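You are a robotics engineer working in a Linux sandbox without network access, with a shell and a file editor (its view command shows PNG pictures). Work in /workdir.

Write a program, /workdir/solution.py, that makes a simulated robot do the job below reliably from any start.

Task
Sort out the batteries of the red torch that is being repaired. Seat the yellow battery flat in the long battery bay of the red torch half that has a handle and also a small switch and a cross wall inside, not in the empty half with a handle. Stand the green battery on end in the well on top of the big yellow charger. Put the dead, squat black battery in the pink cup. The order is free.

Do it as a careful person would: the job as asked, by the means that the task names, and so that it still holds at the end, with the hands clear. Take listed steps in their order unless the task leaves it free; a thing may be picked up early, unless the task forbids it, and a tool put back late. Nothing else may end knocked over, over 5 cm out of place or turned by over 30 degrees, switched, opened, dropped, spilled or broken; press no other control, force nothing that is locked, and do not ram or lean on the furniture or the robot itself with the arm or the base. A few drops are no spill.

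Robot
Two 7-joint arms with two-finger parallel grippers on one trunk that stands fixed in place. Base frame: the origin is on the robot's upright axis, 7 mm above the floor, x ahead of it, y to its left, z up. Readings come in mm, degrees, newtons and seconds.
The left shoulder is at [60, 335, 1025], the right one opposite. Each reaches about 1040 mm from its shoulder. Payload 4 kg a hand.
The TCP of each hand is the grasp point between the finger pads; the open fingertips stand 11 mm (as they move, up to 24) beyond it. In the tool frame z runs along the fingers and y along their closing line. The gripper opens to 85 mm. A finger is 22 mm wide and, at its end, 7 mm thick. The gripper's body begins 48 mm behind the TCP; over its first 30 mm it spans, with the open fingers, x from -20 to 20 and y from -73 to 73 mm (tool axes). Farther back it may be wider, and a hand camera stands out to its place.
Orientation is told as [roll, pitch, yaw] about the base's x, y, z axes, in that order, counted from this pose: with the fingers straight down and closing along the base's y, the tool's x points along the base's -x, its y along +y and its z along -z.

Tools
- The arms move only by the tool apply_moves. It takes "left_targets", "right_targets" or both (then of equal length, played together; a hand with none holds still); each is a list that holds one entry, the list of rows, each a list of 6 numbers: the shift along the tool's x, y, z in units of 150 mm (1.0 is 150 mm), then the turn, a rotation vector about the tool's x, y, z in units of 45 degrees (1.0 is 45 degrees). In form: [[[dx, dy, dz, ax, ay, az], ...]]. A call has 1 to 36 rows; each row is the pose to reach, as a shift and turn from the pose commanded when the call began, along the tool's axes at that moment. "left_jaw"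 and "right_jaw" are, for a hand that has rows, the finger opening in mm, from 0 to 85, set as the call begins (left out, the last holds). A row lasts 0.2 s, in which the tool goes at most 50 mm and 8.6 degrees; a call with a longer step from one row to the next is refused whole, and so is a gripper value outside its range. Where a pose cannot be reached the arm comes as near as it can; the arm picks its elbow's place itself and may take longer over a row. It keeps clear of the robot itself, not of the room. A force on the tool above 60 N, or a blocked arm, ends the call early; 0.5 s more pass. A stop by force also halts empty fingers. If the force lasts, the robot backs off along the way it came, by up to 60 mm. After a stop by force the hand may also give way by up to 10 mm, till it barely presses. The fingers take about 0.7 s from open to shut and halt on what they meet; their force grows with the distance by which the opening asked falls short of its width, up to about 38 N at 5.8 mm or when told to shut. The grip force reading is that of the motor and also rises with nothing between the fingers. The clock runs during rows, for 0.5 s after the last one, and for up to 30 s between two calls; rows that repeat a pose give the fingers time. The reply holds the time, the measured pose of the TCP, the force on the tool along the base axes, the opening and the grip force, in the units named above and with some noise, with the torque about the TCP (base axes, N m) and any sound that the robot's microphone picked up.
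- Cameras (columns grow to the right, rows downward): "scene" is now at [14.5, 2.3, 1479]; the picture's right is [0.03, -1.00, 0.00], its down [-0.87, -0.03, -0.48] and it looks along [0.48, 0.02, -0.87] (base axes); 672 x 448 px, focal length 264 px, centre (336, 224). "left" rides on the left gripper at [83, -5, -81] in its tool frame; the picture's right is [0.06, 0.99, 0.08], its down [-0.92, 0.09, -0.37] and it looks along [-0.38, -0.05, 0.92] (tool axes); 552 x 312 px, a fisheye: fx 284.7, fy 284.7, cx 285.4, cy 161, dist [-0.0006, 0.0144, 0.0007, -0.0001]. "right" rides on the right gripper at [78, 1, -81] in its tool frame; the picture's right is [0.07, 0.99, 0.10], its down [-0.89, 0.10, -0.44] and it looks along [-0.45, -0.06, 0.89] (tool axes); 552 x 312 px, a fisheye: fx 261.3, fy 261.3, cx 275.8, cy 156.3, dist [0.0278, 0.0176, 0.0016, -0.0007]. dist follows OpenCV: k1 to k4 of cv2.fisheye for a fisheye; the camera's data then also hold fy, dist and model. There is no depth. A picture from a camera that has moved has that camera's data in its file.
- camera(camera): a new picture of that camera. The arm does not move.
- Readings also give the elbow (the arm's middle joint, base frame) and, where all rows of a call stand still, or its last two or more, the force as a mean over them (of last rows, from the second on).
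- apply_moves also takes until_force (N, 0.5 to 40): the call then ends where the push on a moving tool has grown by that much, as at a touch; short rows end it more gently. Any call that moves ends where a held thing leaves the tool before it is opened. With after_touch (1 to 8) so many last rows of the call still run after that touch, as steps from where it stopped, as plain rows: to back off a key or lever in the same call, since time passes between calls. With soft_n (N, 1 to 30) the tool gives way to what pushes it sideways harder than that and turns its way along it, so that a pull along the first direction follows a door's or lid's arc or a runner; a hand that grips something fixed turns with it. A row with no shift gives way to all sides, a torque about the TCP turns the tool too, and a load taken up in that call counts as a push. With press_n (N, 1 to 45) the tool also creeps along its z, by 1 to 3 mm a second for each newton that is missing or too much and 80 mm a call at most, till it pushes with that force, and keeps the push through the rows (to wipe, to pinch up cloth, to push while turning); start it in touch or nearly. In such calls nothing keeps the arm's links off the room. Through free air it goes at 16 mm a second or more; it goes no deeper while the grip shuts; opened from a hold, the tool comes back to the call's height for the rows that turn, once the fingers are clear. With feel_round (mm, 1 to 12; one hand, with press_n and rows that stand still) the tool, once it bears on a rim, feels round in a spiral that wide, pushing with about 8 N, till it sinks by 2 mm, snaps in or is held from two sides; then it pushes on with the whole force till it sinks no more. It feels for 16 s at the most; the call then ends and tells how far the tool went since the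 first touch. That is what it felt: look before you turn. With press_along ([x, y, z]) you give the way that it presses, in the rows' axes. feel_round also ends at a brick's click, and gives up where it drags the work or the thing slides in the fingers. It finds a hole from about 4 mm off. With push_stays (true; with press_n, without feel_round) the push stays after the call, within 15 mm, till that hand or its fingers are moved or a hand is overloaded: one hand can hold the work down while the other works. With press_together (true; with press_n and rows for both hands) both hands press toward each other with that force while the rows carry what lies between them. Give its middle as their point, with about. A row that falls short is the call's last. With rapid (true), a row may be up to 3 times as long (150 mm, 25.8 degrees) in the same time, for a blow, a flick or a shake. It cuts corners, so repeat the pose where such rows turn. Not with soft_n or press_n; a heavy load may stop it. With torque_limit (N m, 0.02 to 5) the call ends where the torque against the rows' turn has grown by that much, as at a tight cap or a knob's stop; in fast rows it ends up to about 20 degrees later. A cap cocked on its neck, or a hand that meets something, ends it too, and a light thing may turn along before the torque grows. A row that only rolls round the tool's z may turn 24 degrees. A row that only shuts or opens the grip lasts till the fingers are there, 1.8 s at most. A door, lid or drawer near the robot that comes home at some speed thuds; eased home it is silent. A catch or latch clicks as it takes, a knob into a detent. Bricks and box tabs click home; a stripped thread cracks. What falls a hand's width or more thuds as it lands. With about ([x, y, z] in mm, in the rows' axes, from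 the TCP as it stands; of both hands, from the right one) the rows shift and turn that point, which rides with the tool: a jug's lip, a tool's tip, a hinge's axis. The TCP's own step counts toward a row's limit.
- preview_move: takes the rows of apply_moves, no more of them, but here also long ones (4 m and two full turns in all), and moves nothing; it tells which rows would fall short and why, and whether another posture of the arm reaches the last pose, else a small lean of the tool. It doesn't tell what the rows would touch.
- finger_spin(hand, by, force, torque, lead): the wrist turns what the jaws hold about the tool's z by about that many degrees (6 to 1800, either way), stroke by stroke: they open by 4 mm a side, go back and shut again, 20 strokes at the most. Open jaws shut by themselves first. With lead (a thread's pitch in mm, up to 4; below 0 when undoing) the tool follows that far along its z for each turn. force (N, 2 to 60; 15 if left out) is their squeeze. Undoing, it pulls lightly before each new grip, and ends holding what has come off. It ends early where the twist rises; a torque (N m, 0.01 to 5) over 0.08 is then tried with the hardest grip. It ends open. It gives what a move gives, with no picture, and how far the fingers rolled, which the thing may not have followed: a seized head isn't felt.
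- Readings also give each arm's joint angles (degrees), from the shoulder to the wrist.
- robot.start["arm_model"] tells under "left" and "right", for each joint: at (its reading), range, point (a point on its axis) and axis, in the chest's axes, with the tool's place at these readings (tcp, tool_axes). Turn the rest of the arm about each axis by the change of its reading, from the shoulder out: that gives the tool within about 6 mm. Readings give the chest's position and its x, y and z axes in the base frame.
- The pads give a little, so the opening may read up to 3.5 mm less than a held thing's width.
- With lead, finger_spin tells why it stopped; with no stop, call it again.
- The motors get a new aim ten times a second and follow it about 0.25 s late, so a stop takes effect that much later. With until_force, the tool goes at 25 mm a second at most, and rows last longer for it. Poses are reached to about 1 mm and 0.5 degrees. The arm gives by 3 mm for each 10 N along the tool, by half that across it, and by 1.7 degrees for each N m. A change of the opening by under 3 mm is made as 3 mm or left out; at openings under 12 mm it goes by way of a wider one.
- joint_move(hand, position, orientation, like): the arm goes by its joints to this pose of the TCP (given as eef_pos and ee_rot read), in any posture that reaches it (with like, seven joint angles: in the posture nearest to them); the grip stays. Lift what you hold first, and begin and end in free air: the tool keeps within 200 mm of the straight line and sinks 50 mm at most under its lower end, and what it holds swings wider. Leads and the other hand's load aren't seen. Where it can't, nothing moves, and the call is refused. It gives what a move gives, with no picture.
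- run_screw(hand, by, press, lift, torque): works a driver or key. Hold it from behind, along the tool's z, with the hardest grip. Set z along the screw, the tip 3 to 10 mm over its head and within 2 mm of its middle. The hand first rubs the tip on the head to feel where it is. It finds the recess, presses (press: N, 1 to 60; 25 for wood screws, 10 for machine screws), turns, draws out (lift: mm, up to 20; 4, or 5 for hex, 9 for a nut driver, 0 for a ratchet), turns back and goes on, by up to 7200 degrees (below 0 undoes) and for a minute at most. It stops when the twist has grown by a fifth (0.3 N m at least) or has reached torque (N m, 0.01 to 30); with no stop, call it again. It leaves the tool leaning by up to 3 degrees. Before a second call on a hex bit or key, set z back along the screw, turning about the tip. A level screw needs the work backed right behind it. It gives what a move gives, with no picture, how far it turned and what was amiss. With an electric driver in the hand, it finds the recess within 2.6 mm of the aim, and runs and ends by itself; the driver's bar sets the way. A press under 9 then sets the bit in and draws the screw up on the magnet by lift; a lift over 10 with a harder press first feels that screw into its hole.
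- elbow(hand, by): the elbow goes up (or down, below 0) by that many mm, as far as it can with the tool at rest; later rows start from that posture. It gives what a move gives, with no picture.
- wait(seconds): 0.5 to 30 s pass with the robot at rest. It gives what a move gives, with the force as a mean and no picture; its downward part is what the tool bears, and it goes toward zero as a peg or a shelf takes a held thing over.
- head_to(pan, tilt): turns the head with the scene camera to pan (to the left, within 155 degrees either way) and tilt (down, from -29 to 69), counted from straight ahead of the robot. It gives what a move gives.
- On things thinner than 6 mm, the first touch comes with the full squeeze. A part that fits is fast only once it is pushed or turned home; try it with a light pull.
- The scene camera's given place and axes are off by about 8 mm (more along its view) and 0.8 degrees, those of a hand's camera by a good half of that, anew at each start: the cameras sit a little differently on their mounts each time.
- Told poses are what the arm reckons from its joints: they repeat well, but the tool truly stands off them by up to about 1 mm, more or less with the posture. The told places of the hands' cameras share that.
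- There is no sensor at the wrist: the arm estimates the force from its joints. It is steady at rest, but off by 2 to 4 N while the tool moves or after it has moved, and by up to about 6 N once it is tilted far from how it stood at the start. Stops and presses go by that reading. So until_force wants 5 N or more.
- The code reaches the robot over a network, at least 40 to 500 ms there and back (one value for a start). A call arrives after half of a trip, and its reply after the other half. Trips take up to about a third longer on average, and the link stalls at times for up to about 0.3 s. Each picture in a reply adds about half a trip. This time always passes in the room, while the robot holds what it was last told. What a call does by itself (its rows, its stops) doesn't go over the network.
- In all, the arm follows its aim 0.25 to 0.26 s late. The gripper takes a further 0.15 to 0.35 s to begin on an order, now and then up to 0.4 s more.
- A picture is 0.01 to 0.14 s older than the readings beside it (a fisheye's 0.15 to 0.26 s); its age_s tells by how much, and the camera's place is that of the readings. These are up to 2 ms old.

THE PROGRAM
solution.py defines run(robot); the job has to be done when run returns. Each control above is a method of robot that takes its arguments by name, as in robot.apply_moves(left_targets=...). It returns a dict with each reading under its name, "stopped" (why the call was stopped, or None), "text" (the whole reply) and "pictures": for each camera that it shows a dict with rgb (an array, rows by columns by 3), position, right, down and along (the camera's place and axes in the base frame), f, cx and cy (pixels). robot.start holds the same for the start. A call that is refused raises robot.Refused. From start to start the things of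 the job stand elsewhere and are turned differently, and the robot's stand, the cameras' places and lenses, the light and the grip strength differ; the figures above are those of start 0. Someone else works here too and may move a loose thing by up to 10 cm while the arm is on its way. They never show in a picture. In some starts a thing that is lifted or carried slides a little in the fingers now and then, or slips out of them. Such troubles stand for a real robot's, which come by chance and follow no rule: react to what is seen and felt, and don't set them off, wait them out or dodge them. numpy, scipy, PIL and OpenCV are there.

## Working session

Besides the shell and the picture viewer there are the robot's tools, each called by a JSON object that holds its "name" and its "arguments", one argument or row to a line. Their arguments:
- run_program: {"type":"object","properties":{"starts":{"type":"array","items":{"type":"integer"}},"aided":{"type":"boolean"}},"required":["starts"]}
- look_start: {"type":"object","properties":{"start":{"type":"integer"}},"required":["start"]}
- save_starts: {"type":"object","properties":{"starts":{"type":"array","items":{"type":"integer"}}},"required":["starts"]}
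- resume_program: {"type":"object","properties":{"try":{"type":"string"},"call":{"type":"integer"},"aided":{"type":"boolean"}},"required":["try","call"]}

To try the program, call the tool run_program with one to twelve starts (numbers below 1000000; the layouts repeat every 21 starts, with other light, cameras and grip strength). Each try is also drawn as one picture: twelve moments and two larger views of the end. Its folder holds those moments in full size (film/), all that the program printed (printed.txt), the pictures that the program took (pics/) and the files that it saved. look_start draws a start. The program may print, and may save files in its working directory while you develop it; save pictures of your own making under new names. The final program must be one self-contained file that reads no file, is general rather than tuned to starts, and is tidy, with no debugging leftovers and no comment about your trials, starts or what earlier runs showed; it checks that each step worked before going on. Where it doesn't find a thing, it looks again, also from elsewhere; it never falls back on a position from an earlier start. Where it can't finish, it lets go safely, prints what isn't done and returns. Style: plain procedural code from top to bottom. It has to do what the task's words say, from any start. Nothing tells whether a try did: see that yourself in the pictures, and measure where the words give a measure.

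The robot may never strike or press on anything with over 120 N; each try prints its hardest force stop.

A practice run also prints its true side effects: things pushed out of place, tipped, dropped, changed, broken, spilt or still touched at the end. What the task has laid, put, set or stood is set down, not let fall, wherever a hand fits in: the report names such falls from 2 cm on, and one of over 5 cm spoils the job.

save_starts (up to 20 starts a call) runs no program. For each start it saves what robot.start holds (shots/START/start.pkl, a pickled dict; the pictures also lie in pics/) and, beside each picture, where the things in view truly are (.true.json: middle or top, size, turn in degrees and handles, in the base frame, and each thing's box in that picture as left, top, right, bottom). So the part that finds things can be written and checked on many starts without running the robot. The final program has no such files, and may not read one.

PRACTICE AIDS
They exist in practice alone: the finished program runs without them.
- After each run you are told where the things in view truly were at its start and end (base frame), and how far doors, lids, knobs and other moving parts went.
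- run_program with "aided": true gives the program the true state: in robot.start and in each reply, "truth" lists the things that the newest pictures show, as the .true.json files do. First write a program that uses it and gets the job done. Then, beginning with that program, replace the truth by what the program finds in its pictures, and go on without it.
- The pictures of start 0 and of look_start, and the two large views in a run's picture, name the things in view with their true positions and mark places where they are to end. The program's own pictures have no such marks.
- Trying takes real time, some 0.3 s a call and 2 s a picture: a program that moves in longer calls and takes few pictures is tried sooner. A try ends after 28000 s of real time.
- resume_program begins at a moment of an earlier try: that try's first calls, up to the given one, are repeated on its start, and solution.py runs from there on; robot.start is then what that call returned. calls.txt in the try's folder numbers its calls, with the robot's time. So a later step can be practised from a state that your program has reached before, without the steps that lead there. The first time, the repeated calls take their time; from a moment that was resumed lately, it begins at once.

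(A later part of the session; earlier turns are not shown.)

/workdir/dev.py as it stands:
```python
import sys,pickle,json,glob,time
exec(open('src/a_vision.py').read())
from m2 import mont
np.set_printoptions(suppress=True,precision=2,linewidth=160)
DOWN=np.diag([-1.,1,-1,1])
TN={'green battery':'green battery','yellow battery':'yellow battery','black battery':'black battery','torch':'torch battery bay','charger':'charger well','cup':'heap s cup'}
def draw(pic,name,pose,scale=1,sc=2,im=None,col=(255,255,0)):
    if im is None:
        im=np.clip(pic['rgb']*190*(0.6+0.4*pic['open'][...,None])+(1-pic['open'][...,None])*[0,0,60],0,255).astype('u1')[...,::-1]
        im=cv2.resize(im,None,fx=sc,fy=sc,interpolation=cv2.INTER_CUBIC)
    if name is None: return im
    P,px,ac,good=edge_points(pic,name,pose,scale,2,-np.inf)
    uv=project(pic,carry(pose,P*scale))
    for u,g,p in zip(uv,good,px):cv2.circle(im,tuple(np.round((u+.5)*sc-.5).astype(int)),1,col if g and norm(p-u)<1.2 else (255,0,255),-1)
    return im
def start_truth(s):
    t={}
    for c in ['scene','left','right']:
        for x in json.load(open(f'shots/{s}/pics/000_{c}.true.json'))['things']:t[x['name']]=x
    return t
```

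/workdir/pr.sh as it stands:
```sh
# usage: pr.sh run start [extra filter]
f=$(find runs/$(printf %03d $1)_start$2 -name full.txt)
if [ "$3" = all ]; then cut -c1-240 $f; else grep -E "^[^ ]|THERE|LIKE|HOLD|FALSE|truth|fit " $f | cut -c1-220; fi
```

View /workdir/runs/015_start16/film.png

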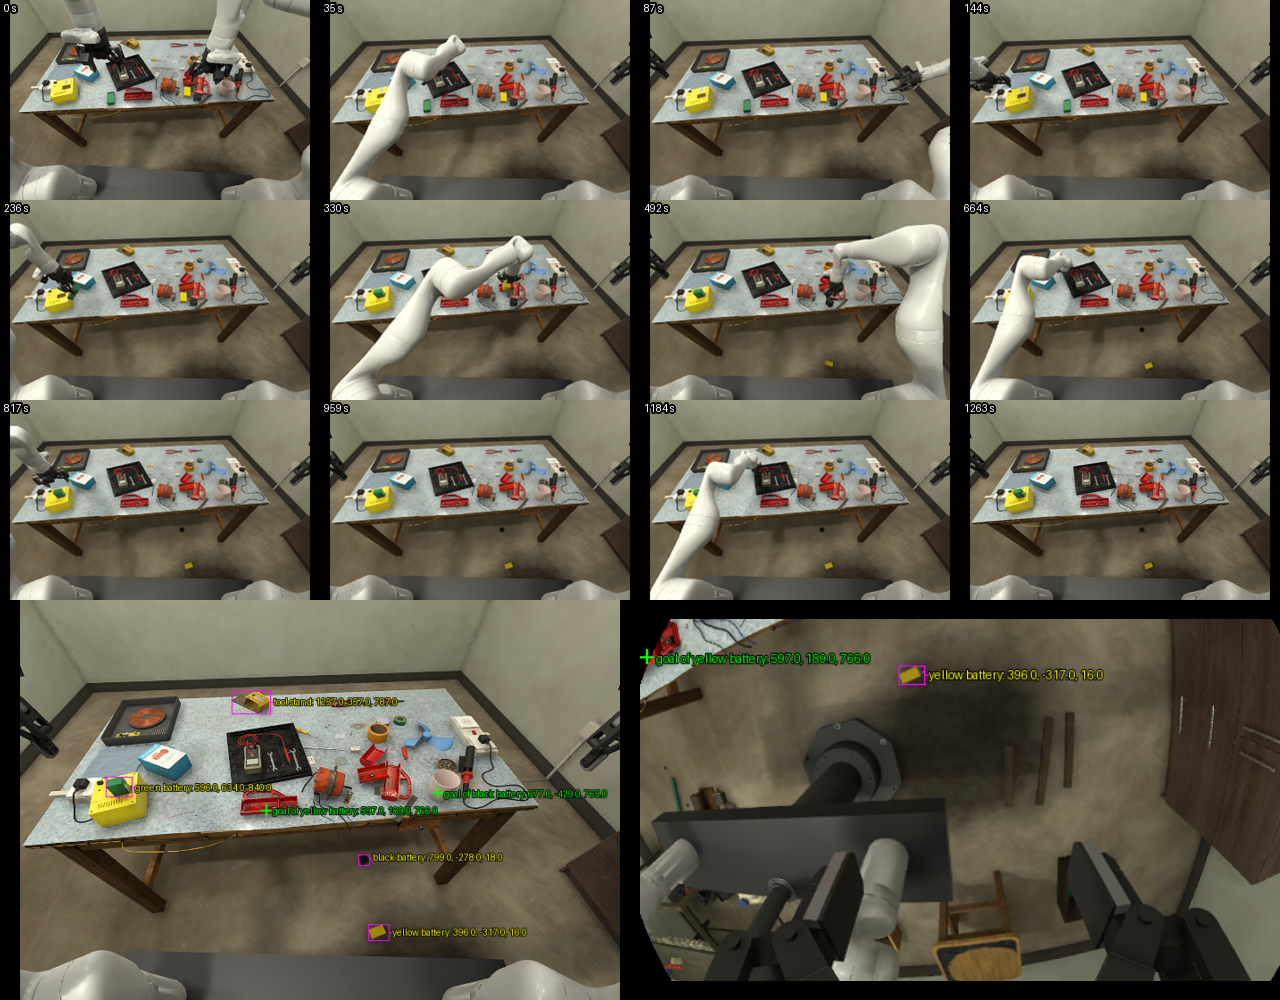

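```bash
cd /workdir && cat runs/015_start16/printed.txt | tail -30; for s in 11 12 13 14 15 16 17 18 19; do echo == $s; bash pr.sh 15 $s all | grep -B3 "left the tool" | cut -c1-200; done
```

```text
REFUSED joint_move it found no way there; nothing moved
REFUSED joint_move it found no way there; nothing moved
REFUSED joint_move it found no way there; nothing moved
REFUSED joint_move it found no way there; nothing moved
REFUSED joint_move it found no way there; nothing moved
No hand can take the yellow battery where it lies.
REFUSED joint_move it found no way there; nothing moved
REFUSED joint_move it found no way there; nothing moved
REFUSED joint_move it found no way there; nothing moved
REFUSED joint_move it found no way there; nothing moved
REFUSED joint_move it found no way there; nothing moved
REFUSED joint_move it found no way there; nothing moved
REFUSED joint_move it found no way there; nothing moved
REFUSED joint_move it found no way there; nothing moved
REFUSED joint_move it found no way there; nothing moved
REFUSED joint_move it found no way there; nothing moved
REFUSED joint_move it found no way there; nothing moved
REFUSED joint_move it found no way there; nothing moved
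REFUSED joint_move it found no way there; nothing moved
REFUSED joint_move it found no way there; nothing moved
REFUSED joint_move it found no way there; nothing moved
REFUSED joint_move it found no way there; nothing moved
REFUSED joint_move it found no way there; nothing moved
REFUSED joint_move it found no way there; nothing moved
REFUSED joint_move it found no way there; nothing moved
REFUSED joint_move it found no way there; nothing moved
No hand can take the black battery where it lies.
Done: the green battery into the charger.
Not done: the yellow battery into the torch.
Not done: the black battery into the cup.
== 11
   THERE yellow battery p70 True 80/80 80/80 80/80 80/80 80/80 d[ 1.  -0.1  0.7] r-0.0 <[ 608.6 -202.2  777.8] yaw-12.9 upz+ lean0.0>
  mv c270 t427.2 lower<take_up l [ 601.3 -200.5  803.9] e[-0.5  0.   0.1] 0.1 j[ 49  63   1  48  12  52 -42] F[0.0, -1.4, 1.0] w58.4   
  mv c271 t429.4 set_jaw<take_up l [ 601.1 -200.5  803.9] e[-0.3  0.2  0.4] 0.1 j[ 49  63   2  48  12  52 -42] F[-2.6, -0.8, 2.0] w44.0   
  mv c272 t431.1 go<cross l [ 601.  -200.4  938.3] e[  0.3   0.  -17.3] 0.3 j[ 49  58   1  37  11  68 -38] F[-2.0, -1.4, 1.3] w15.3 FALSE stopped in row 6 (left hand): the held thing left the tool 
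== 12
   THERE green battery p21 True 70/80 74/80 71/80 72/80 71/80 d[-0.2  0.3  0.4] r-0.2 <[535.2 360.8 782.9] yaw-159.2 upz+ lean0.0>
  mv c86 t174.8 lower<take_up l [566.5 372.7 794.6] e[-0.2  0.4 -0.6] 0.2 j[-16  66 -20  52  10  92 159] F[-0.2, -0.1, 1.0] w58.5   
  mv c87 t177.2 set_jaw<take_up l [566.4 372.8 794.4] e[-0.1  0.1  0.3] 0.1 j[-16  66 -20  52  10  92 159] F[-0.8, 0.4, 2.2] w44.0   
  mv c88 t179.1 go<cross l [566.4 372.9 899.2] e[ 0.3 -0.3 -0.3] 0.0 j[-16  59 -22  46   8 104 158] F[0.0, -0.4, -0.8] w3.9 FALSE stopped in row 7 (left hand): the held thing left the tool 
== 13
== 14
   THERE green battery p21 True 75/80 76/80 74/80 76/80 75/80 d[-0.1 -0.1  0.2] r0.0 <[510.  369.7 772.5] yaw7.8 upz+ lean0.0>
  mv c86 t185.0 lower<take_up l [477.6 365.2 784.5] e[ 0.9 -0.4  0.2] 0.4 j[ 20  37  33 137  48 -22 -55] F[-0.3, -2.1, 3.2] w58.3   
  mv c87 t187.2 set_jaw<take_up l [477.9 365.1 784.6] e[ 0.4 -0.1  0.1] 0.2 j[ 20  36  33 137  48 -22 -55] F[-1.1, -2.5, 4.4] w43.9   
  mv c88 t189.0 go<cross l [478.1 365.  889.3] e[  0.3   0.1 -34.8] 0.4 j[ -6  21  -3 132  64   3 -69] F[-0.4, -0.4, 1.8] w12.5 FALSE stopped in row 4 (left hand): the held thing left the tool 
--
   THERE green battery p26 True 77/80 77/80 77/80 77/80 77/80 d[-0.1 -0.2  0.3] r0.1 <[501.7 371.2 772.5] yaw-1.0 upz+ lean0.0>
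  mv c109 t232.9 lower<take_up l [469.  371.8 784.6] e[-0.   0.1 -0. ] 0.1 j[  12   35   28  138 -127   25  135] F[-0.2, -1.0, 2.0] w58.3   
  mv c110 t235.2 set_jaw<take_up l [469.  371.8 784.6] e[ 0.3 -0.   0.3] 0.2 j[  12   35   29  138 -128   26  135] F[-0.4, -2.0, 0.4] w43.9   
  mv c111 t237.0 go<cross l [469.1 371.8 889.3] e[ -0.2  -0.1 -40.6] 0.1 j[ -5  21   4 134 -95   6 105] F[-0.2, -1.6, 0.5] w20.9 FALSE stopped in row 4 (left hand): the held thing left the tool 
--
   THERE green battery p31 True 68/80 67/80 75/80 76/80 74/80 d[ 0.4 -0.1  0.1] r-0.1 <[497.1 370.2 772.3] yaw2.8 upz+ lean0.0>
  mv c132 t280.4 lower<take_up l [465.2 368.6 784.7] e[0.5 0.1 0.2] 0.2 j[-18  33 -15 133 -50  -9  55] F[-1.3, -1.3, 1.8] w58.1   
  mv c133 t282.5 set_jaw<take_up l [465.4 368.6 784.8] e[0.1 0.1 0.1] 0.1 j[-17  33 -15 133 -50  -9  55] F[-0.7, -0.9, 2.4] w43.9   
  mv c134 t284.5 go<cross l [465.5 368.7 889.6] e[ 0.2 -0.2  0.8] 0.3 j[ 18  16  31 128 -33  20  36] F[-1.2, -2.3, 1.6] w23.5 FALSE stopped in row 7 (left hand): the held thing left the tool 
--
   THERE black battery p63 True 58/80 58/80 58/80 58/80 58/80 d[-0.5 -0.3  0.7] r-0.3 <[ 535.7 -174.6  780.9] yaw-55.6 upx+ lean0.0>
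  mv c306 t652.2 lower<take_up r [ 535.7 -174.6  815.2] e[-0.3  0.2 -0. ] 0.2 j[17 40 -1 93  1 46 15] F[0.3, -0.3, 0.5] w48.5   
  mv c307 t654.6 set_jaw<take_up r [ 535.6 -174.5  815.2] e[-0.2  0.1 -0. ] 0.1 j[17 40 -1 93  1 46 15] F[0.5, -0.2, 0.5] w34.1   
  mv c308 t656.3 go<cross r [ 535.5 -174.5  924.6] e[ 0.9 -0.3 -4.5] 0.2 j[16 32 -1 86  1 61 15] F[-0.2, -0.5, 1.9] w0.0 FALSE stopped in row 6 (right hand): the held thing left the tool 
== 15
   THERE green battery p21 True 77/80 77/80 79/80 79/80 77/80 d[-0.1 -0.5  0.7] r-0.0 <[585.9 311.  767.1] yaw-7.3 upz+ lean0.0>
  mv c86 t174.7 lower<take_up l [551.9 315.4 778.3] e[ 0.3 -0.6 -0.4] 0.2 j[  30   49   45  133 -132   45  129] F[-1.2, 1.1, 2.7] w58.3   
  mv c87 t177.0 set_jaw<take_up l [552.  315.1 778.1] e[ 0.1 -0.1 -0.2] 0.2 j[  30   49   45  133 -132   45  129] F[-0.9, 1.1, 2.7] w44.0   
  mv c88 t178.7 go<cross l [552.1 315.1 882.6] e[  0.2   0.2 -11.9] 0.3 j[  29   29   42  129 -109   26  113] F[-1.1, 0.1, 1.2] w0.0 FALSE stopped in row 5 (left hand): the held thing left the tool 
--
   THERE black battery p42 True 51/80 48/80 52/80 49/80 52/80 d[-0.  -0.  -0.4] r-0.2 <[ 608.7 -268.5  767.9] yaw-6.7 upz+ lean0.0>
  mv c211 t431.6 lower<take_up r [ 616.9 -269.5  782. ] e[-0.3  0.1 -0.5] 0.2 j[ 3 69  0 41 -5 94 -9] F[0.2, -1.3, 2.4] w61.2   
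  mv c212 t433.6 set_jaw<take_up r [ 616.8 -269.5  781.8] e[-0.1 -0.1  0.4] 0.1 j[ 3 69  0 41 -5 93 -9] F[-0.2, -1.0, 2.0] w47.3   
  mv c213 t435.0 go<cross r [ 616.7 -269.5  832.5] e[0.2 0.1 0.6] 0.2 j[ 3 65  0 39 -5 99 -9] F[0.3, -0.5, -0.7] w36.3 FALSE stopped in row 4 (right hand): the held thing left the tool 
== 16
   THERE green battery p23 True 78/80 80/80 76/80 79/80 78/80 d[ 0.1  0.4 -0.1] r0.1 <[570.  348.5 775.9] yaw15.1 upz+ lean0.0>
  mv c90 t175.6 lower<take_up l [537.  339.6 787.1] e[0.2 0.2 0. ] 0.2 j[ -12   42  -26  132  132   38 -147] F[2.1, 2.1, -1.7] w58.5   
  mv c91 t177.6 set_jaw<take_up l [537.1 339.7 787.1] e[-0.1  0.  -0.2] 0.4 j[ -13   43  -27  132  132   39 -148] F[0.2, 1.7, -0.8] w44.0   
  mv c92 t179.2 go<cross l [537.  339.7 892.3] e[-0.   0.4 -7.5] 0.1 j[  -7   23  -17  128  103   20 -121] F[2.5, 1.8, -2.0] w19.6 FALSE stopped in row 6 (left hand): the held thing left the tool 
--
  mv c166 t326.1 lower<take_up l [ 654.  -168.9  802.1] e[-0.2  0.1 -0.2] 0.2 j[ 46  65   1  47  19  50 -51] F[2.0, 2.5, 0.4] w58.5   
  mv c167 t328.1 set_jaw<take_up l [ 653.9 -168.9  802. ] e[-0.2  0.3  0.7] 0.2 j[ 46  64   1  47  19  49 -51] F[0.8, 1.6, -1.4] w44.0   
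  mv c168 t330.3 go<cross l [ 653.8 -168.8  937.3] e[0.3 0.5 0.3] 0.2 j[ 46  58   0  36  17  66 -45] F[1.9, 0.8, -3.0] w44.0   
  mv c169 t333.9 cross<travel l [625.3  17.4 950.3] e[ 11.2 -23.7  -0.7] 7.1 j[28 44 -1 59 -2 63 12] F[1.4, 0.2, -0.1] w12.9 FALSE stopped (left hand): the held thing left the tool 
--
   THERE black battery p58 True 56/80 50/80 54/80 54/80 54/80 d[-1.5 -0.4  0.6] r-0.2 <[ 605.3 -203.9  784.6] yaw-60.0 upx+ lean0.0>
  mv c261 t496.5 lower<take_up r [ 605.3 -203.9  819. ] e[-0.   0.1 -0.5] 0.1 j[12 46  0 79  0 53 16] F[0.9, -0.3, 0.8] w48.4   
  mv c262 t498.5 set_jaw<take_up r [ 605.3 -203.9  818.8] e[-0.2 -0.2  0.2] 0.1 j[12 46  0 79  0 53 16] F[1.5, 0.0, 0.9] w33.9   
  mv c263 t500.0 go<cross r [ 605.2 -204.   928.5] e[ -0.4  -0.2 -22.9] 0.2 j[12 40 -1 73  0 65 16] F[-1.0, -0.2, -0.2] w0.0 FALSE stopped in row 5 (right hand): the held thing left the tool 
--
   THERE black battery p70 True 48/80 49/80 48/80 49/80 49/80 d[-0.1 -0.7 -0.5] r-0.4 <[ 590.5 -199.9  783.5] yaw-49.8 upx+ lean0.0>
  mv c319 t593.8 lower<take_up r [ 590.5 -199.9  817.9] e[ 0.  -0.1 -0.2] 0.3 j[13 45  0 83  0 51 27] F[-0.2, -0.1, 1.5] w48.4   
  mv c320 t595.8 set_jaw<take_up r [ 590.5 -199.9  817.8] e[ 0.1 -0.1  0.3] 0.2 j[13 45  0 83  0 51 27] F[-0.2, -0.3, 1.9] w34.4   
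  mv c321 t597.9 go<cross r [ 590.5 -200.   928.5] e[-0.2  0.1  0.1] 0.1 j[13 37  0 75  0 67 26] F[-0.7, 0.3, -0.1] w0.0 FALSE stopped in row 7 (right hand): the held thing left the tool [('heard', 't
== 17
== 18
== 19
   THERE green battery p30 True 76/80 71/80 75/80 75/80 75/80 d[ 0.6 -0.1  0.3] r-0.1 <[559.4 395.3 771.4] yaw-2.7 upz+ lean0.0>
  mv c148 t303.8 lower<take_up l [528.3 396.8 784. ] e[-0.1 -0.5  0.2] 0.1 j[-12  36  -3 116  -6  12  18] F[1.6, 2.1, -0.6] w58.3   
  mv c149 t305.9 set_jaw<take_up l [528.3 396.6 784.1] e[-0.2 -0.2  0.5] 0.1 j[-12  36  -3 116  -6  12  18] F[0.4, 1.7, -0.3] w43.9   
  mv c150 t307.7 go<cross l [528.2 396.5 888.7] e[-0.2  0.3 -5.1] 0.3 j[-11  24  -1 111  -5  29  17] F[0.4, 1.9, 0.6] w25.9 FALSE stopped in row 6 (left hand): the held thing left the tool 
--
   THERE yellow battery p43 True 80/80 80/80 80/80 80/80 80/80 d[ 0.5  0.9 -0.6] r0.5 <[ 643.5 -121.1  770.4] yaw-6.2 upz+ lean0.0>
  mv c217 t447.8 lower<take_up l [ 637.8 -120.5  796.2] e[ 0.1 -0.3 -0.1] 0.2 j[ 41  63   1  49   8  55 -39] F[0.9, 2.0, 1.1] w58.3   
  mv c218 t449.9 set_jaw<take_up l [ 637.9 -120.6  796.1] e[ 0.  -0.2  0.3] 0.1 j[ 41  63   1  49   8  55 -39] F[1.3, 1.4, 0.8] w43.9   
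  mv c219 t451.6 go<cross l [ 637.9 -120.7  931.9] e[ -0.4   0.3 -46.7] 0.2 j[ 41  58   0  43   8  66 -37] F[0.2, 2.8, 0.2] w8.4 FALSE stopped in row 5 (left hand): the held thing left the tool 
```

```bash
cd /workdir && for d in runs/01[0-4]*; do f=$(find $d -name full.txt); [ -z "$f" ] && f=$d/printed.txt; n=$(grep -c "left the tool" $f); echo "$d $n"; grep "left the tool" $f | cut -c1-110; done
```

```text
runs/010_start1 0
runs/010_start2 0
runs/011_start1 0
runs/012_start1 0
runs/013_start1 0
runs/013_start2 0
runs/013_start3 0
runs/014_start1 0
runs/014_start10 1
  mv c259 t487.5 set_jaw<travel r [ 556.8 -434.2  856.4] e[ 0.7  1.  -0.7] 0.4 j[-13  37  -1  89   0  52  14] 
runs/014_start4 0
runs/014_start5 0
runs/014_start6 2
  mv c147 t277.6 go<cross l [ 619.8 -241.7  932.4] e[  0.4  -0.2 -38. ] 0.4 j[ 52  60   0  42  21  54 -47] F[-
  mv c226 t422.8 go<cross r [ 575.8 -304.4  837.3] e[0.3 0.1 0.4] 0.1 j[  0  58   0  56  -5  90 -12] F[0.3, -0
runs/014_start7 0
runs/014_start8 0
runs/014_start9 2
  mv c95 t184.0 go<cross l [499.3 342.2 893.7] e[ 0.5 -0.3 -0.1] 0.2 j[ 17  18  28 127 -51  18  61] F[-1.6, 0.
  mv c172 t316.9 go<cross l [651.5 529.5 958.3] e[ 0.7 -2.6 -0.4] 0.5 j[-18  43   0  58   0  73   4] F[-0.1, 0
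```

```bash
cd /workdir && bash pr.sh 15 11 | head -50
```

```text
CAL 762.0 (762, 3896) 762.14 [[-0.54, -0.26, -3.66, -0.0, 0.17, -0.09], [3.0, 1.62, 5.74, -0.01, -0.34, 0.14]]
SEE charger [17, 18] [658.6 473.4 762.1] (0.906, <[706.7 467.4 762.1] yaw-80.8 upz+ lean0.0>, 0.994)
INPLACE green battery False 
SEE green battery [19, 20] [575.9 289.7 777.1] (0.971, <[572.7 286.5 777.1] yaw167.9 upz+ lean0.0>, 1)
PLAN {cost:22.2, hand:left, grip:<[34.2 -0.  11.2] yaw180.0 upz- lean35.0>, width:44, goal:<[ 0.   0.  79.5] yaw-0.0 upx+ lean0.0>, name:green battery, target:charger, height:105}
     truth 21 green b [573 287 777] 168 0
   THERE green battery p21 True 79/80 79/80 79/80 78/80 79/80 d[0.  0.4 0.1] r-0.1 <[572.7 286.9 777.2] yaw167.8 upz+ lean0.0>
     truth 22 green b [707 470 909] -80 93; charger [707 467 793] -83 
   HOLD green battery p22 None 56/63 56/63 55/63 55/62 53/63 8/63 0/52 d[-0.8  0.2  1.6] r[-0.  -2.8  0. ] <[706.3 469.6 909.6] yaw-80.9 upx+ lean2.9>
   THERE charger p22 True 128/142 129/142 126/142 127/142 125/142 d[ 0.1 -1.3 -0.1] r0.0 <[706.9 466.  762. ] yaw-80.7 upz+ lean0.0>
  mv c99 t194.4 lower<put_in_well l [708.8 454.9 873.6] e[0.3 0.2 2.7] 0.3 j[ 9 71 -1 35 49 93 64] F[-0.2, 0.1, 2.2] w44.4 FALSE stopped in row 24 (left hand): TOUCH 
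SEE charger [23, 24] [706.9 466.  762. ] (0.799, <[706.8 467.1 762.1] yaw-80.8 upz+ lean0.0>, 0.994)
INPLACE green battery False 
SEE green battery [25, 26] [707.1 466.4 841.3] (0.18, <[707.1 466.4 841.3] yaw-80.7 upx+ lean0.3>, 1)
SEE green battery [27, 28] [575.9 289.7 777.1] (0.18, <[707.1 466.4 841.3] yaw-80.7 upx+ lean0.3>, 1)
     truth 29 green b [707 467 841] 97 90; charger [707 467 793] -83 
     truth 30 green b [707 467 841] 97 90; charger [707 467 793] -83 
     truth 31 green b [707 467 841] 97 90; charger [707 467 793] -83 
SEE green battery [32, 33] [ 580.  -700.   762.1] (0.18, <[707.1 466.4 841.3] yaw-80.7 upx+ lean0.3>, 1)
SEE green battery [34, 35] [ 580.  -500.   762.1] (0.18, <[707.1 466.4 841.3] yaw-80.7 upx+ lean0.3>, 1)
SEE green battery [36, 37] [ 580.  -300.   762.1] (0.18, <[707.1 466.4 841.3] yaw-80.7 upx+ lean0.3>, 1)
SEE green battery [38, 39] [ 580.  -100.   762.1] (0.18, <[707.1 466.4 841.3] yaw-80.7 upx+ lean0.3>, 1)
SEE green battery [40, 41] [580.  100.  762.1] (0.18, <[707.1 466.4 841.3] yaw-80.7 upx+ lean0.3>, 1)
SEE green battery [42, 43] [580.  500.  762.1] (0.18, <[707.1 466.4 841.3] yaw-80.7 upx+ lean0.3>, 1)
SEE green battery [44, 45] [580.  700.  762.1] (0.18, <[707.1 466.4 841.3] yaw-80.7 upx+ lean0.3>, 1)
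SEE green battery [46, 47] [ 760.  -700.   762.1] (0.18, <[707.1 466.4 841.3] yaw-80.7 upx+ lean0.3>, 1)
SEE green battery [48, 49] [ 760.  -500.   762.1] (0.18, <[707.1 466.4 841.3] yaw-80.7 upx+ lean0.3>, 1)
SEE green battery [50, 51] [ 760.  -300.   762.1] (0.18, <[707.1 466.4 841.3] yaw-80.7 upx+ lean0.3>, 1)
SEE green battery [52, 53] [ 760.  -100.   762.1] (0.18, <[707.1 466.4 841.3] yaw-80.7 upx+ lean0.3>, 1)
SEE green battery [54, 55] [760.  100.  762.1] (0.391, <[706.7 466.3 841.3] yaw-81.1 upx+ lean0.3>, 1)
SEE green battery [56, 57] [706.7 466.3 841.3] (0.18, <[707.1 466.4 841.3] yaw-80.7 upx+ lean0.3>, 1)
SEE green battery [58, 59] [760.  300.  762.1] (0.465, <[706.2 466.9 841.3] yaw-80.9 upx+ lean0.3>, 0.989)
SEE green battery [60, 61] [706.2 466.9 841.3] (0.18, <[707.1 466.4 841.3] yaw-80.7 upx+ lean0.3>, 1)
SEE green battery [62, 63] [760.  500.  762.1] (0.18, <[707.1 466.4 841.3] yaw-80.7 upx+ lean0.3>, 1)
SEE green battery [64, 65] [760.  700.  762.1] (0.18, <[707.1 466.4 841.3] yaw-80.7 upx+ lean0.3>, 1)
The green battery is not to be found.
SEE torch [66, 67] [588.  159.5 762.1] (0.896, <[590.4 159.8 762.1] yaw-90.8 upz+ lean0.0>, 1.01)
INPLACE yellow battery False 
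SEE yellow battery [68, 69] [ 591.9 -194.3  777.1] (0.982, <[ 607.7 -202.1  777.1] yaw-12.9 upz+ lean0.0>, 0.998)
PLAN {cost:8.66, hand:left, grip:<[-7.6  0.  26.1] yaw0.0 upz- lean20.0>, width:44, goal:<[ 0.  0. 20.] yaw0.0 upz+ lean0.0>, name:yellow battery, target:torch, height:135}
     truth 70 yellow  [ 609 -202  777] -13 0; torch b [591 160 767] -91 
   THERE yellow battery p70 True 80/80 80/80 80/80 80/80 80/80 d[ 1.  -0.1  0.7] r-0.0 <[ 608.6 -202.2  777.8] yaw-12.9 upz+ lean0.0>
  mv c272 t431.1 go<cross l [ 601.  -200.4  938.3] e[  0.3   0.  -17.3] 0.3 j[ 49  58   1  37  11  68 -38] F[-2.0, -1.4, 1.3] w15.3 FALSE stopped in row 6 (left hand): the held thing left the tool 
The yellow battery slipped out of the fingers.
SEE torch [71, 72] [590.4 159.8 762.1] (0.885, <[590.4 159.7 762.1] yaw-90.8 upz+ lean0.0>, 1.01)
INPLACE yellow battery False 
SEE yellow battery [73, 74] [ 608.7 -202.2  895.3] (0.969, <[ 608.2 -205.2  777.1] yaw-11.4 upz+ lean0.0>, 0.999)
PLAN {cost:9.44, hand:left, grip:<[-7.6  0.  26.1] yaw0.0 upz- lean20.0>, width:44, goal:<[ 0.  0. 20.] yaw0.0 upz+ lean0.0>, name:yellow battery, target:torch, height:135}
     truth 75 yellow  [ 609 -205  777] -11 0; torch b [591 160 767] -91 
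   THERE yellow battery p75 True 80/80 80/80 80/80 80/80 80/80 d[ 0.9 -0.3  0.4] r-0.1 <[ 609.1 -205.5  777.5] yaw-11.5 upz+ lean0.0>
```

```bash
cd /workdir && bash pr.sh 15 17 | cut -c1-190
```

```text
CAL 762.0 (764, 4468) 763.69 [[3.31, 4.12, -10.86, 0.08, -0.02, -0.15], [-1.21, 2.32, 2.23, 0.22, 0.22, 0.1]]
SEE charger [17, 18] [604.4 692.2 763.7] (0.875, <[604.  639.  763.7] yaw-142.2 upz+ lean0.0>, 0.997)
INPLACE green battery False 
SEE green battery [19, 20] [591.7 348.1 778.7] (0.978, <[565.5 328.  778.7] yaw-101.9 upz+ lean0.0>, 1.01)
PLAN {cost:3.07, hand:left, grip:<[-36.7   0.    8.7] yaw-0.0 upx+ lean35.0>, width:44, goal:<[ 0.   0.  79.5] yaw0.0 upx- lean0.0>, name:green battery, target:charger, height:105}
     truth 21 green b [565 326 779] -102 0
   THERE green battery p21 True 66/66 66/66 66/66 66/66 66/66 d[-0.3  0.3  0.5] r0.1 <[565.2 328.3 779.2] yaw-101.8 upz+ lean0.0>
     truth 22 green b [605 639 910] 97 90; charger [603 637 795] -144 
   HOLD green battery p22 None 39/42 40/44 44/52 27/62 35/51 17/47 24/48 d[-1.8  0.3  0.8] r[-0.   6.9 -0. ] <[605.3 640.1 911.3] yaw-142.0 upx- lean7.0>
   THERE charger p22 True 95/105 94/105 95/105 94/105 95/105 d[-2.  -1.4  0.7] r-0.2 <[602.  637.5 764.4] yaw-142.4 upz+ lean0.0>
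  mv c100 t211.0 lower<put_in_well l [590.3 628.2 875.7] e[ 0.1 -0.3 42.3] 0.3 j[ -6  30  26 112  64  -4 101] F[-2.3, -2.4, -0.6] w44.1 FALSE stopped in row 13 (left hand): TOUCH 
     truth 23 green b [602 636 911] 39 97; charger [603 637 795] -144 
   HOLD green battery p23 None 41/52 36/44 39/52 15/55 32/50 8/62 26/48 d[ 0.  -0.3  0.4] r[-0.   0.9  0. ] <[601.7 637.1 911.5] yaw-142.5 upx- lean1.0>
   THERE charger p23 True 103/111 102/111 104/111 103/111 104/111 d[ 0.2 -0.5  0.1] r-0.2 <[602.2 637.  764.6] yaw-142.6 upz+ lean0.0>
  mv c110 t226.8 lower<put_in_well l [589.6 627.5 876. ] e[ 0.2  0.1 41.2] 0.2 j[-49  34 -34 111 104  26  73] F[-2.5, -2.6, -0.6] w44.1 FALSE stopped in row 13 (left hand): TOUCH 
     truth 24 green b [602 636 912] 37 98; charger [603 637 795] -144 
   HOLD green battery p24 None 40/52 34/42 36/53 14/56 31/51 23/62 26/48 d[-0.4  0.4  0.2] r[-0.   0.5  0. ] <[602.  637.6 912.6] yaw-142.5 upx- lean0.5>
   THERE charger p24 True 96/112 98/112 97/112 97/112 98/112 d[-0.1  0.1  0.1] r0.2 <[602.2 637.1 764.7] yaw-142.4 upz+ lean0.0>
  mv c119 t239.7 lower<put_in_well l [589.3 626.9 875.8] e[-0.1 -0.6 41.1] 0.2 j[-49  34 -35 112 106  27  72] F[-1.9, -1.6, -1.2] w44.1 FALSE stopped in row 13 (left hand): TOUCH 
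     truth 25 green b [566 325 806] -102 9
   HOLD green battery p25 None 42/42 42/42 32/51 23/42 34/53 12/64 29/48 d[ 1.  -0.3 -0.5] r[-0. -5.  0.] <[565.8 327.4 805. ] yaw-101.8 upz+ lean5.2>
  mv c132 t267.1 lower<put_on_bench l [572.5 363.7 788.5] e[ 1.1 -0.5  4.1] 0.5 j[-27  67  -3  63 -35  86 141] F[-0.9, 1.0, -2.4] w44.1 FALSE stopped in row 10 (left hand): TOUCH 
SEE charger [26, 27] [602.2 637.1 764.7] (0.903, <[604.1 638.8 763.7] yaw-142.3 upz+ lean0.0>, 0.998)
INPLACE green battery False 
SEE green battery [28, 29] [565.5 327.9 781. ] (0.978, <[566.  327.3 778.7] yaw-101.6 upz+ lean0.0>, 1)
PLAN {cost:3.07, hand:left, grip:<[-36.7   0.    8.7] yaw-0.0 upx+ lean35.0>, width:44, goal:<[ 0.   0.  79.5] yaw0.0 upx- lean0.0>, name:green battery, target:charger, height:105}
     truth 30 green b [565 326 779] -102 0
   THERE green battery p30 True 65/66 66/66 65/66 66/66 65/66 d[-0.6  0.1  0.8] r-0.2 <[565.4 327.4 779.5] yaw-101.8 upz+ lean0.0>
     truth 31 green b [606 639 911] 87 90; charger [603 637 795] -144 
   HOLD green battery p31 None 42/42 43/44 48/52 45/63 38/51 17/48 27/48 d[-1.8  0.3  0.5] r[0.  7.5 0. ] <[605.5 640.1 912.3] yaw-142.4 upx- lean7.5>
   THERE charger p31 True 97/106 96/106 98/106 96/106 98/106 d[-1.8 -1.4  0.5] r-0.1 <[602.3 637.4 764.2] yaw-142.4 upz+ lean0.0>
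  mv c168 t344.0 lower<put_in_well l [590.5 628.  875.1] e[ 0.3  0.  42.5] 0.4 j[ -2  31  31 113  61  -7 102] F[-1.1, -2.2, -1.5] w44.1 FALSE stopped in row 13 (left hand): TOUCH 
     truth 32 green b [603 637 910] 38 98; charger [603 637 795] -144 
   HOLD green battery p32 None 39/52 35/44 36/53 17/57 31/51 19/64 24/48 d[0.4 0.1 0.2] r[-0.   0.7  0. ] <[602.6 637.9 911.2] yaw-142.4 upx- lean0.7>
   THERE charger p32 True 101/111 99/111 103/111 100/111 102/111 d[-0.2 -0.2  0.1] r-0.2 <[602.1 637.2 764.3] yaw-142.6 upz+ lean0.0>
  mv c178 t360.6 lower<put_in_well l [590.2 627.6 875.4] e[ 0.1  0.  41.5] 0.4 j[-49  35 -35 112 106  27  72] F[-1.4, -1.4, -1.5] w44.1 FALSE stopped in row 13 (left hand): TOUCH 
     truth 33 green b [603 637 911] 39 99; charger [603 637 795] -144 
   HOLD green battery p33 None 39/52 33/42 35/53 15/55 31/50 19/64 25/48 d[-0.3 -0.2  0.4] r[-0.   0.6  0. ] <[602.6 637.5 912.1] yaw-142.4 upx- lean0.5>
   THERE charger p33 True 104/113 103/113 105/113 104/113 103/113 d[ 0.1 -0.2  0.2] r-0.0 <[602.2 637.  764.5] yaw-142.6 upz+ lean0.0>
  mv c187 t373.6 lower<put_in_well l [589.4 627.  875.6] e[-0.2 -0.4 40.7] 0.4 j[-50  35 -36 112 108  28  71] F[-3.4, -1.9, 0.4] w44.1 FALSE stopped in row 13 (left hand): TOUCH 
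     truth 34 green b [566 325 805] -102 9
   HOLD green battery p34 None 42/42 42/42 31/51 44/44 35/52 16/63 29/48 d[ 0.4 -0.2 -0.5] r[-0.  -4.9  0. ] <[565.7 327.3 805. ] yaw-101.6 upz+ lean5.0>
  mv c200 t401.4 lower<put_on_bench l [572.6 362.3 789. ] e[ 0.1 -0.2  4.6] 0.5 j[-27  66  -3  64 -35  86 141] F[0.4, 0.2, -0.4] w44.1 FALSE stopped in row 10 (left hand): TOUCH 
SEE charger [35, 36] [602.2 637.  764.5] (0.896, <[603.9 639.  763.7] yaw-142.3 upz+ lean0.0>, 0.998)
INPLACE green battery False 
SEE green battery [37, 38] [565.4 327.  780.6] (0.977, <[566.1 326.3 778.7] yaw-102.1 upz+ lean0.0>, 1.01)
PLAN {cost:3.08, hand:left, grip:<[-36.7   0.    8.7] yaw-0.0 upx+ lean35.0>, width:44, goal:<[ 0.   0.  79.5] yaw0.0 upx- lean0.0>, name:green battery, target:charger, height:105}
     truth 39 green b [565 325 779] -102 0
   THERE green battery p39 True 65/66 65/66 66/66 65/66 66/66 d[-0.4  0.3  0.7] r-0.1 <[565.7 326.5 779.4] yaw-102.2 upz+ lean0.0>
     truth 40 green b [606 639 911] 67 90; charger [603 637 795] -144 
   HOLD green battery p40 None 42/42 44/44 48/52 41/61 39/51 17/48 27/48 d[-1.7  0.4  0.4] r[ 0.   7.4 -0. ] <[605.5 640.5 912.5] yaw-142.3 upx- lean7.4>
   THERE charger p40 True 98/107 97/107 98/107 98/107 98/107 d[-1.7 -1.6  0.8] r-0.2 <[602.2 637.4 764.5] yaw-142.5 upz+ lean0.0>
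  mv c236 t477.9 lower<put_in_well l [590.6 628.  875.4] e[-0.2 -0.4 42.2] 0.1 j[ -4  31  29 112  63  -6 101] F[-2.5, -2.6, -2.2] w44.1 FALSE stopped in row 13 (left hand): TOUCH 
     truth 41 green b [603 637 911] 40 98; charger [603 637 795] -144 
   HOLD green battery p41 None 40/52 31/42 37/52 16/56 30/51 20/64 25/48 d[ 1.3 -0.2  1.5] r[ -0.  -14.8   0. ] <[602.6 637.4 910.3] yaw-142.7 upx- lean14.9>
   THERE charger p41 True 114/123 111/122 117/123 112/122 116/123 d[ 0.  -0.3  0.1] r0.0 <[602.2 637.  764.6] yaw-142.5 upz+ lean0.0>
  mv c246 t494.8 lower<put_in_well l [598.2 633.7 880.1] e[ 0.8  0.  40. ] 0.2 j[-56  41 -49  93  61  42 123] F[-1.7, -0.3, 0.0] w44.1 FALSE stopped in row 14 (left hand): TOUCH 
     truth 42 green b [603 636 913] -145 83; charger [603 637 795] -144 
   HOLD green battery p42 None 43/43 59/59 42/42 48/61 46/51 12/12 18/53 d[ 0.2  0.  -0.2] r[-0.   0.1 -0. ] <[601.8 637.2 912.3] yaw-142.6 upx- lean0.3>
   THERE charger p42 True 100/108 100/108 101/108 100/108 101/108 d[0.2 0.5 0.1] r-0.0 <[602.4 637.6 764.6] yaw-142.5 upz+ lean0.0>
  mv c256 t510.2 lower<put_in_well l [598.6 634.4 880. ] e[ 0.4 -0.1 40.2] 0.1 j[-39  33 -18  93  32  29 143] F[-0.5, -1.3, -2.5] w44.1 FALSE stopped in row 13 (left hand): TOUCH 
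     truth 43 green b [566 326 805] -103 7
   HOLD green battery p43 None 42/42 43/60 42/42 47/63 37/52 12/12 28/51 d[-0.4 -0.1 -1.3] r[0.  5.4 0. ] <[566.1 327.7 804.8] yaw-102.3 upz+ lean5.5>
  mv c268 t534.2 lower<put_on_bench l [573.7 362.6 784.7] e[-0.2 -0.1  4.4] 0.1 j[-34  72 -18  59 -25  86 135] F[0.2, 0.3, -0.6] w44.1 FALSE stopped in row 10 (left hand): TOUCH 
SEE charger [44, 45] [602.4 637.6 764.6] (0.896, <[604.2 638.9 763.7] yaw-142.3 upz+ lean0.0>, 0.998)
INPLACE green battery False 
SEE green battery [46, 47] [565.6 326.4 780.6] (0.945, <[566.2 326.3 778.7] yaw-102.3 upz+ lean0.0>, 1.01)
PLAN {cost:3.08, hand:left, grip:<[-36.7   0.    8.7] yaw-0.0 upx+ lean35.0>, width:44, goal:<[ 0.   0.  79.5] yaw0.0 upx- lean0.0>, name:green battery, target:charger, height:105}
     truth 48 green b [566 325 779] -102 0
   THERE green battery p48 True 65/66 65/66 66/66 64/66 66/66 d[-0.5  0.6  0.5] r-0.1 <[565.7 326.8 779.2] yaw-102.4 upz+ lean0.0>
     truth 49 green b [606 638 910] 74 90; charger [603 637 795] -144 
   HOLD green battery p49 None 42/42 44/44 47/52 37/63 39/51 20/49 27/48 d[-0.5  0.3  1.7] r[ 0.  -3.5  0. ] <[605.3 639.3 909.7] yaw-142.4 upx- lean3.3>
   THERE charger p49 True 101/112 101/112 101/112 101/112 101/112 d[-1.8 -1.4  0.5] r-0.1 <[602.4 637.5 764.2] yaw-142.4 upz+ lean0.0>
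SEE charger [50, 51] [602.4 637.5 764.2] (0.833, <[604.  639.  763.7] yaw-142.3 upz+ lean0.0>, 0.998)
   fit is_in_place green battery pics[50, 51] (<[602.5 637.  842.1] yaw-142.2 upx- lean0.6>, 1, 46/74) d[-1.6 -2.  -1.1] r[ 0.4 -0.4  0. ]
INPLACE green battery True 
SEE torch [52, 53] [595.4 183.4 763.7] (0.856, <[574.2 183.7 763.7] yaw-87.2 upz+ lean0.0>, 1.01)
INPLACE yellow battery False 
SEE yellow battery [54, 55] [ 625.7 -175.1  778.7] (0.973, <[ 612.7 -178.8  778.7] yaw-9.5 upz+ lean0.0>, 0.999)
PLAN {cost:9.48, hand:left, grip:<[-7.6  0.  26.1] yaw0.0 upz- lean20.0>, width:44, goal:<[ 0.  0. 20.] yaw0.0 upz+ lean0.0>, name:yellow battery, target:torch, height:135}
     truth 56 yellow  [ 612 -178  779] -9 0; torch b [574 182 769] -87 
   THERE yellow battery p56 True 80/80 80/80 80/80 80/80 80/80 d[1.1 1.3 0.8] r-0.1 <[ 613.8 -177.6  779.5] yaw-9.6 upz+ lean0.0>
     truth 57 yellow  [575 183 824] -87 0; torch b [574 182 769] -87 
   HOLD yellow battery p57 None 45/45 45/45 45/45 20/37 38/43 0/21 0/34 d[-0.2 -0.3 -1.3] r[ 0.   0.2 -0. ] <[575.2 184.1 825.1] yaw-87.0 upz+ lean0.2>
   THERE torch p57 True 48/55 46/55 47/54 46/55 46/54 d[-1.2 -1.7  0.1] r0.8 <[573.  182.  763.8] yaw-86.4 upz+ lean0.0>
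  mv c351 t716.9 lower<put_in_bay l [572.1 190.9 810.7] e[-0.2  2.6  3.1] 1.6 j[  0  43  -5  93 -25  43 102] F[-0.1, 0.5, -2.4] w44.1 FALSE stopped in row 9 (left hand): TOUCH 
SEE torch [58, 59] [573.  182.  763.8] (0.823, <[574.2 185.5 763.8] yaw-86.7 upz+ lean0.0>, 1.01)
   fit is_in_place yellow battery pics[58, 59] (<[574.5 186.6 784.8] yaw-86.8 upz+ lean1.1>, 1, 160/160) d[0.3 1.1 1.1] r[ 0.6 -0.9 -0.1]
INPLACE yellow battery True 
SEE cup [60, 61] [ 644.  -420.   763.7] (0.949, <[ 617.9 -423.   763.7] yaw-0.8 upz+ lean0.0>, 0.997)
INPLACE black battery False (0, 1, 0.484)
SEE black battery [62, 63] [ 582.  -238.   780.7] (0.858, <[ 558.  -240.   780.7] yaw-8.6 upz+ lean0.0>, 0.988)
PLAN None
PLAN {cost:11.1, hand:right, grip:<[ 9.   0.  13.7] yaw0.0 upz- lean30.0>, width:47, goal:<[ 588.  -180.   786.7] yaw150.0 upx+ lean0.0>, name:black battery, target:None, height:50}
     truth 64 black b [ 559 -240  781] -98 0; heap s  [ 618 -424  768] -71 
   THERE black battery p64 True 49/80 49/80 51/80 48/80 49/80 d[-0.9  0.6  0.1] r0.1 <[ 557.1 -239.4  780.8] yaw-8.5 upz+ lean0.0>
     truth 65 black b [ 589 -180  814] -120 90; heap s  [ 618 -424  768] -71 
   HOLD black battery p65 None 21/21 20/40 19/19 24/25 0/27 7/19 8/32 d[ 1.9 -0.2 -0.4] r[-0.  0.  0.] <[ 588.8 -179.9  813.4] yaw150.0 upx+ lean0.3>
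  mv c399 t815.5 lower<put_on_bench r [ 575.6 -173.1  790.9] e[ 0.3 -0.3  4.7] 0.2 j[  45   56    0  113   98   58 -168] F[0.3, 0.5, 3.7] w46.7 FALSE stopped in row 10 (right hand): TOUCH 
SEE cup [66, 67] [ 617.9 -423.   763.7] (0.966, <[ 617.8 -422.9  763.7] yaw-0.1 upz+ lean0.0>, 0.997)
INPLACE black battery False (0, 1, 0.452)
SEE black battery [68, 69] [ 587.7 -179.9  788.8] (0.928, <[ 587.6 -179.7  786.7] yaw-30.4 upx+ lean0.0>, 1.01)
PLAN {cost:0.26, hand:right, grip:<[34.4  0.  -0. ] yaw-90.0 upy+ lean0.0>, width:34, goal:<[ 0.  0. 27.] yaw-90.0 upx+ lean0.0>, name:black battery, target:cup, height:110}
     truth 70 black b [ 588 -180  789] -120 90; heap s  [ 618 -424  768] -71 
   THERE black battery p70 True 54/80 49/80 56/80 53/80 55/80 d[ 0.2  0.3 -0.2] r-0.5 <[ 587.8 -179.4  786.5] yaw-31.0 upx+ lean0.0>
     truth 71 black b [ 619 -423  899] -180 90; heap s  [ 618 -424  768] -71 
   HOLD black battery p71 None 42/50 24/31 28/44 0/12 8/42 0/22 0/28 d[ 0.6 -0.2  0.3] r[ 0.  -0.4 -0. ] <[ 618.8 -423.   896.3] yaw-90.0 upx+ lean0.6>
   THERE cup p71 True 25/25 25/25 25/25 25/25 25/25 d[-0.  -0.7  0.5] r0.0 <[ 617.8 -423.5  764.2] yaw-0.1 upz+ lean0.0>
SEE cup [72, 73] [ 617.8 -423.5  764.2] (0.895, <[ 619.9 -419.5  763.7] yaw-0.7 upz+ lean0.0>, 0.997)
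INPLACE black battery True (0.946, 0.523, 0.203)
SEE charger [74, 75] [604.  639.  763.7] (0.831, <[604.1 639.2 763.7] yaw-142.3 upz+ lean0.0>, 0.997)
   fit is_in_place green battery pics[74, 75] (<[601.5 636.4 842.1] yaw-142.2 upx- lean0.7>, 1, 47/74) d[-2.6 -2.8 -1.1] r[ 0.5 -0.4  0.1]
INPLACE green battery True 
SEE torch [76, 77] [574.2 185.5 763.8] (0.813, <[574.  185.5 763.8] yaw-86.7 upz+ lean0.0>, 1.01)
   fit is_in_place yellow battery pics[76, 77] (<[574.2 186.6 785.3] yaw-86.8 upz+ lean0.5>, 1, 160/160) d[0.2 1.1 1.5] r[ 0.3 -0.4 -0.1]
INPLACE yellow battery True 
SEE cup [78, 79] [ 619.9 -419.5  763.7] (0.904, <[ 619.8 -419.8  763.7] yaw0.0 upz+ lean0.0>, 0.997)
INPLACE black battery True (0.951, 0.528, 0.196)
Done: the green battery into the charger.
Done: the yellow battery into the torch.
Done: the black battery into the cup.
cpu 38
```

```bash
cd /workdir && cat lg.py; cat t10.py; cat t11.py; python3 lg.py 15:17 2 22 31 23 49 && cp v/a.png v/b.png && python3 lg.py 15:11 2 22 23 24 58
```

```text
import os
os.environ['OMP_NUM_THREADS']='1';os.environ['OPENBLAS_NUM_THREADS']='1'
exec(open('dev.py').read())
exec(open('src/b_motion.py').read()); exec(open('src/c_job.py').read())
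def load(run):
    run,_,st=str(run).partition(':')
    d=glob.glob(f'runs/{int(run):03d}_start{st or "*"}')[0]
    f=glob.glob(d+'/**/log.pkl',recursive=True)[0]
    return pickle.load(open(f,'rb'))
def getpic(L,i,load_hidden=False):
    e=L['pics'][i]
    pic=develop(e['raw'],L['job']['fix'][e['camera']].copy())
    if e['tool'] is not None: hide_fingers(pic,e['tool'],e['opening'])
    if load_hidden and e['camera'] in e['held']:
        name,hold=e['held'][e['camera']]; half=SHAPES[name]['half']+2.5
        paint(pic["open"], project(pic, patch(e['tool'] @ hold, -half, half)), 0)
    pic['id']=i
    return pic
def show(L,i,sc=2,gain=1):
    e=L['pics'][i];pic=getpic(L,i)
    im=draw(dict(pic,rgb=np.maximum(pic['rgb'],0)**0.7*gain),None,None,sc=sc)
    nxt=L['pics'][min(i+1,len(L['pics'])-1)]
    for n,t in e['things'].items():
        if e['camera'] in e['held'] and e['held'][e['camera']][0]==n:
            draw(pic,n,e['tool']@e['held'][e['camera']][1],t['scale'],sc,im)
        else: draw(pic,n,t['pose'],t['scale'],sc,im)
    cv2.putText(im,f"{i} {e['stack'][:2]}",(3,14),0,.45,(255,255,0),1)
    return im
if sys.argv[0]=='lg.py':
    L=load(sys.argv[1]); sc=float(sys.argv[2])
    ims=[show(L,int(i),sc) for i in sys.argv[3:]]
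    mont(ims,'v/a.png',min(len(ims),2 if sc>1.1 else 3))
exec(open('lg.py').read())
from multiprocessing import Pool
cv2.setNumThreads(1)
name=sys.argv[1]
def rebuild(r,name,k=0):
    L=load(r);J=L['job'];ix=[i for i,c in enumerate(L['calls']) if c[0]==name][k];c=L['calls'][ix]
    t=[x for x in L['calls'][:ix] if x[0]==TARGETS[name]][-1]
    J['things']=dict(L['pics'][c[1][0]]['things']);remember(J,name,c[4][1],c[4][2]);J['blocked']=[];J['held']={}
    J['scene']=getpic(L,0);J['survey']=[getpic(L,i) for i in range(17)]
    J['views']={name:[getpic(L,i) for i in c[1]],t[0]:[getpic(L,i) for i in t[1]]}
    map_clutter(J,J['survey']+J['views'][name]+J['views'][t[0]])
    return L,J
def one(r):
    r,_,k=r.partition('/');L,J=rebuild(r,name,int(k or 0));t=time.time()
    p=choose_plan(J,name,TARGETS[name]) or choose_plan(J,name,None);t=time.time()-t
    pose=J['things'][name]['pose'];a=pose@p['grip'];b=goal_of(J,p)@p['grip'];P=hand_points(p['width']+10)
    print(r,f"{t:.1f}s {p['cost']:.1f} {p['hand']} lean {np.degrees(np.arccos(-a[2,2])):.0f}/{np.degrees(np.arccos(-b[2,2])):.0f} wrist dir {heading(-a[:,2]):.0f}/{heading(-b[:,2]):.0f} d{(goal_of(J,p)-pose)[:2,3].round()} crowd {crowding(J,carry(a,P),name):.1f} {crowding(J,carry(b,P),name):.1f} strain",[np.round(strain(p['hand'],x,p['height']),1) for x in (a,b)],joints_for(p['hand'],b,strain(p['hand'],b,50)[1]).astype(int),flush=True)
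    c=pose[:2,3];y,x=np.meshgrid(c[1]+np.arange(260,-260,-1.),c[0]+np.arange(200,-200,-1.));g=np.stack([x,y,0*x+J['bench']],-1);o=J['heights origin']
    h=cv2.remap(J['heights'][...,0].copy(),((x-o[0])/8).astype('f4'),((y-o[1])/8).astype('f4'),cv2.INTER_NEAREST)
    pic=J['views'][name][0];rgb=np.clip(resample(pic['rgb'],project(pic,g))*200,0,255).astype('u1')[...,::-1]
    im=np.where(h[...,None]>0,(rgb*.5+cv2.applyColorMap((h*255/110).astype('u1'),cv2.COLORMAP_JET)*.5).astype('u1'),rgb).copy()
    for q in carry(b,P):
        if q[2]<J['bench']+125: cv2.circle(im,(int(c[1]+260-q[1]),int(c[0]+200-q[0])),3,(0,0,0),-1);cv2.circle(im,(int(c[1]+260-q[1]),int(c[0]+200-q[0])),2,cv2.applyColorMap(np.uint8([[min(255,(q[2]-J['bench'])*255/110)]]),cv2.COLORMAP_JET)[0,0].tolist(),-1)
    return im
if __name__=='__main__' and sys.argv[0]=='t10.py':
    with Pool(2) as P: mont(P.map(one,sys.argv[2:]),'v/a.png',3)
exec(open('lg.py').read())
for r,ids in (('14:9',(30,31)),('14:9',(35,36)),('14:6',(23,24)),('14:9',(40,41)),('14:7',(23,24))):
    L=load(r);J=L['job'];c=[c for c in L['calls'] if tuple(c[1])==ids][0];remember(J,'charger',c[4][1],1);J['views']={'charger':[getpic(L,i) for i in ids]};t=time.time()
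    print(r,is_in_place(J,'green battery'),J['things']['green battery']['pose'][:3,3],time.time()-t)
```

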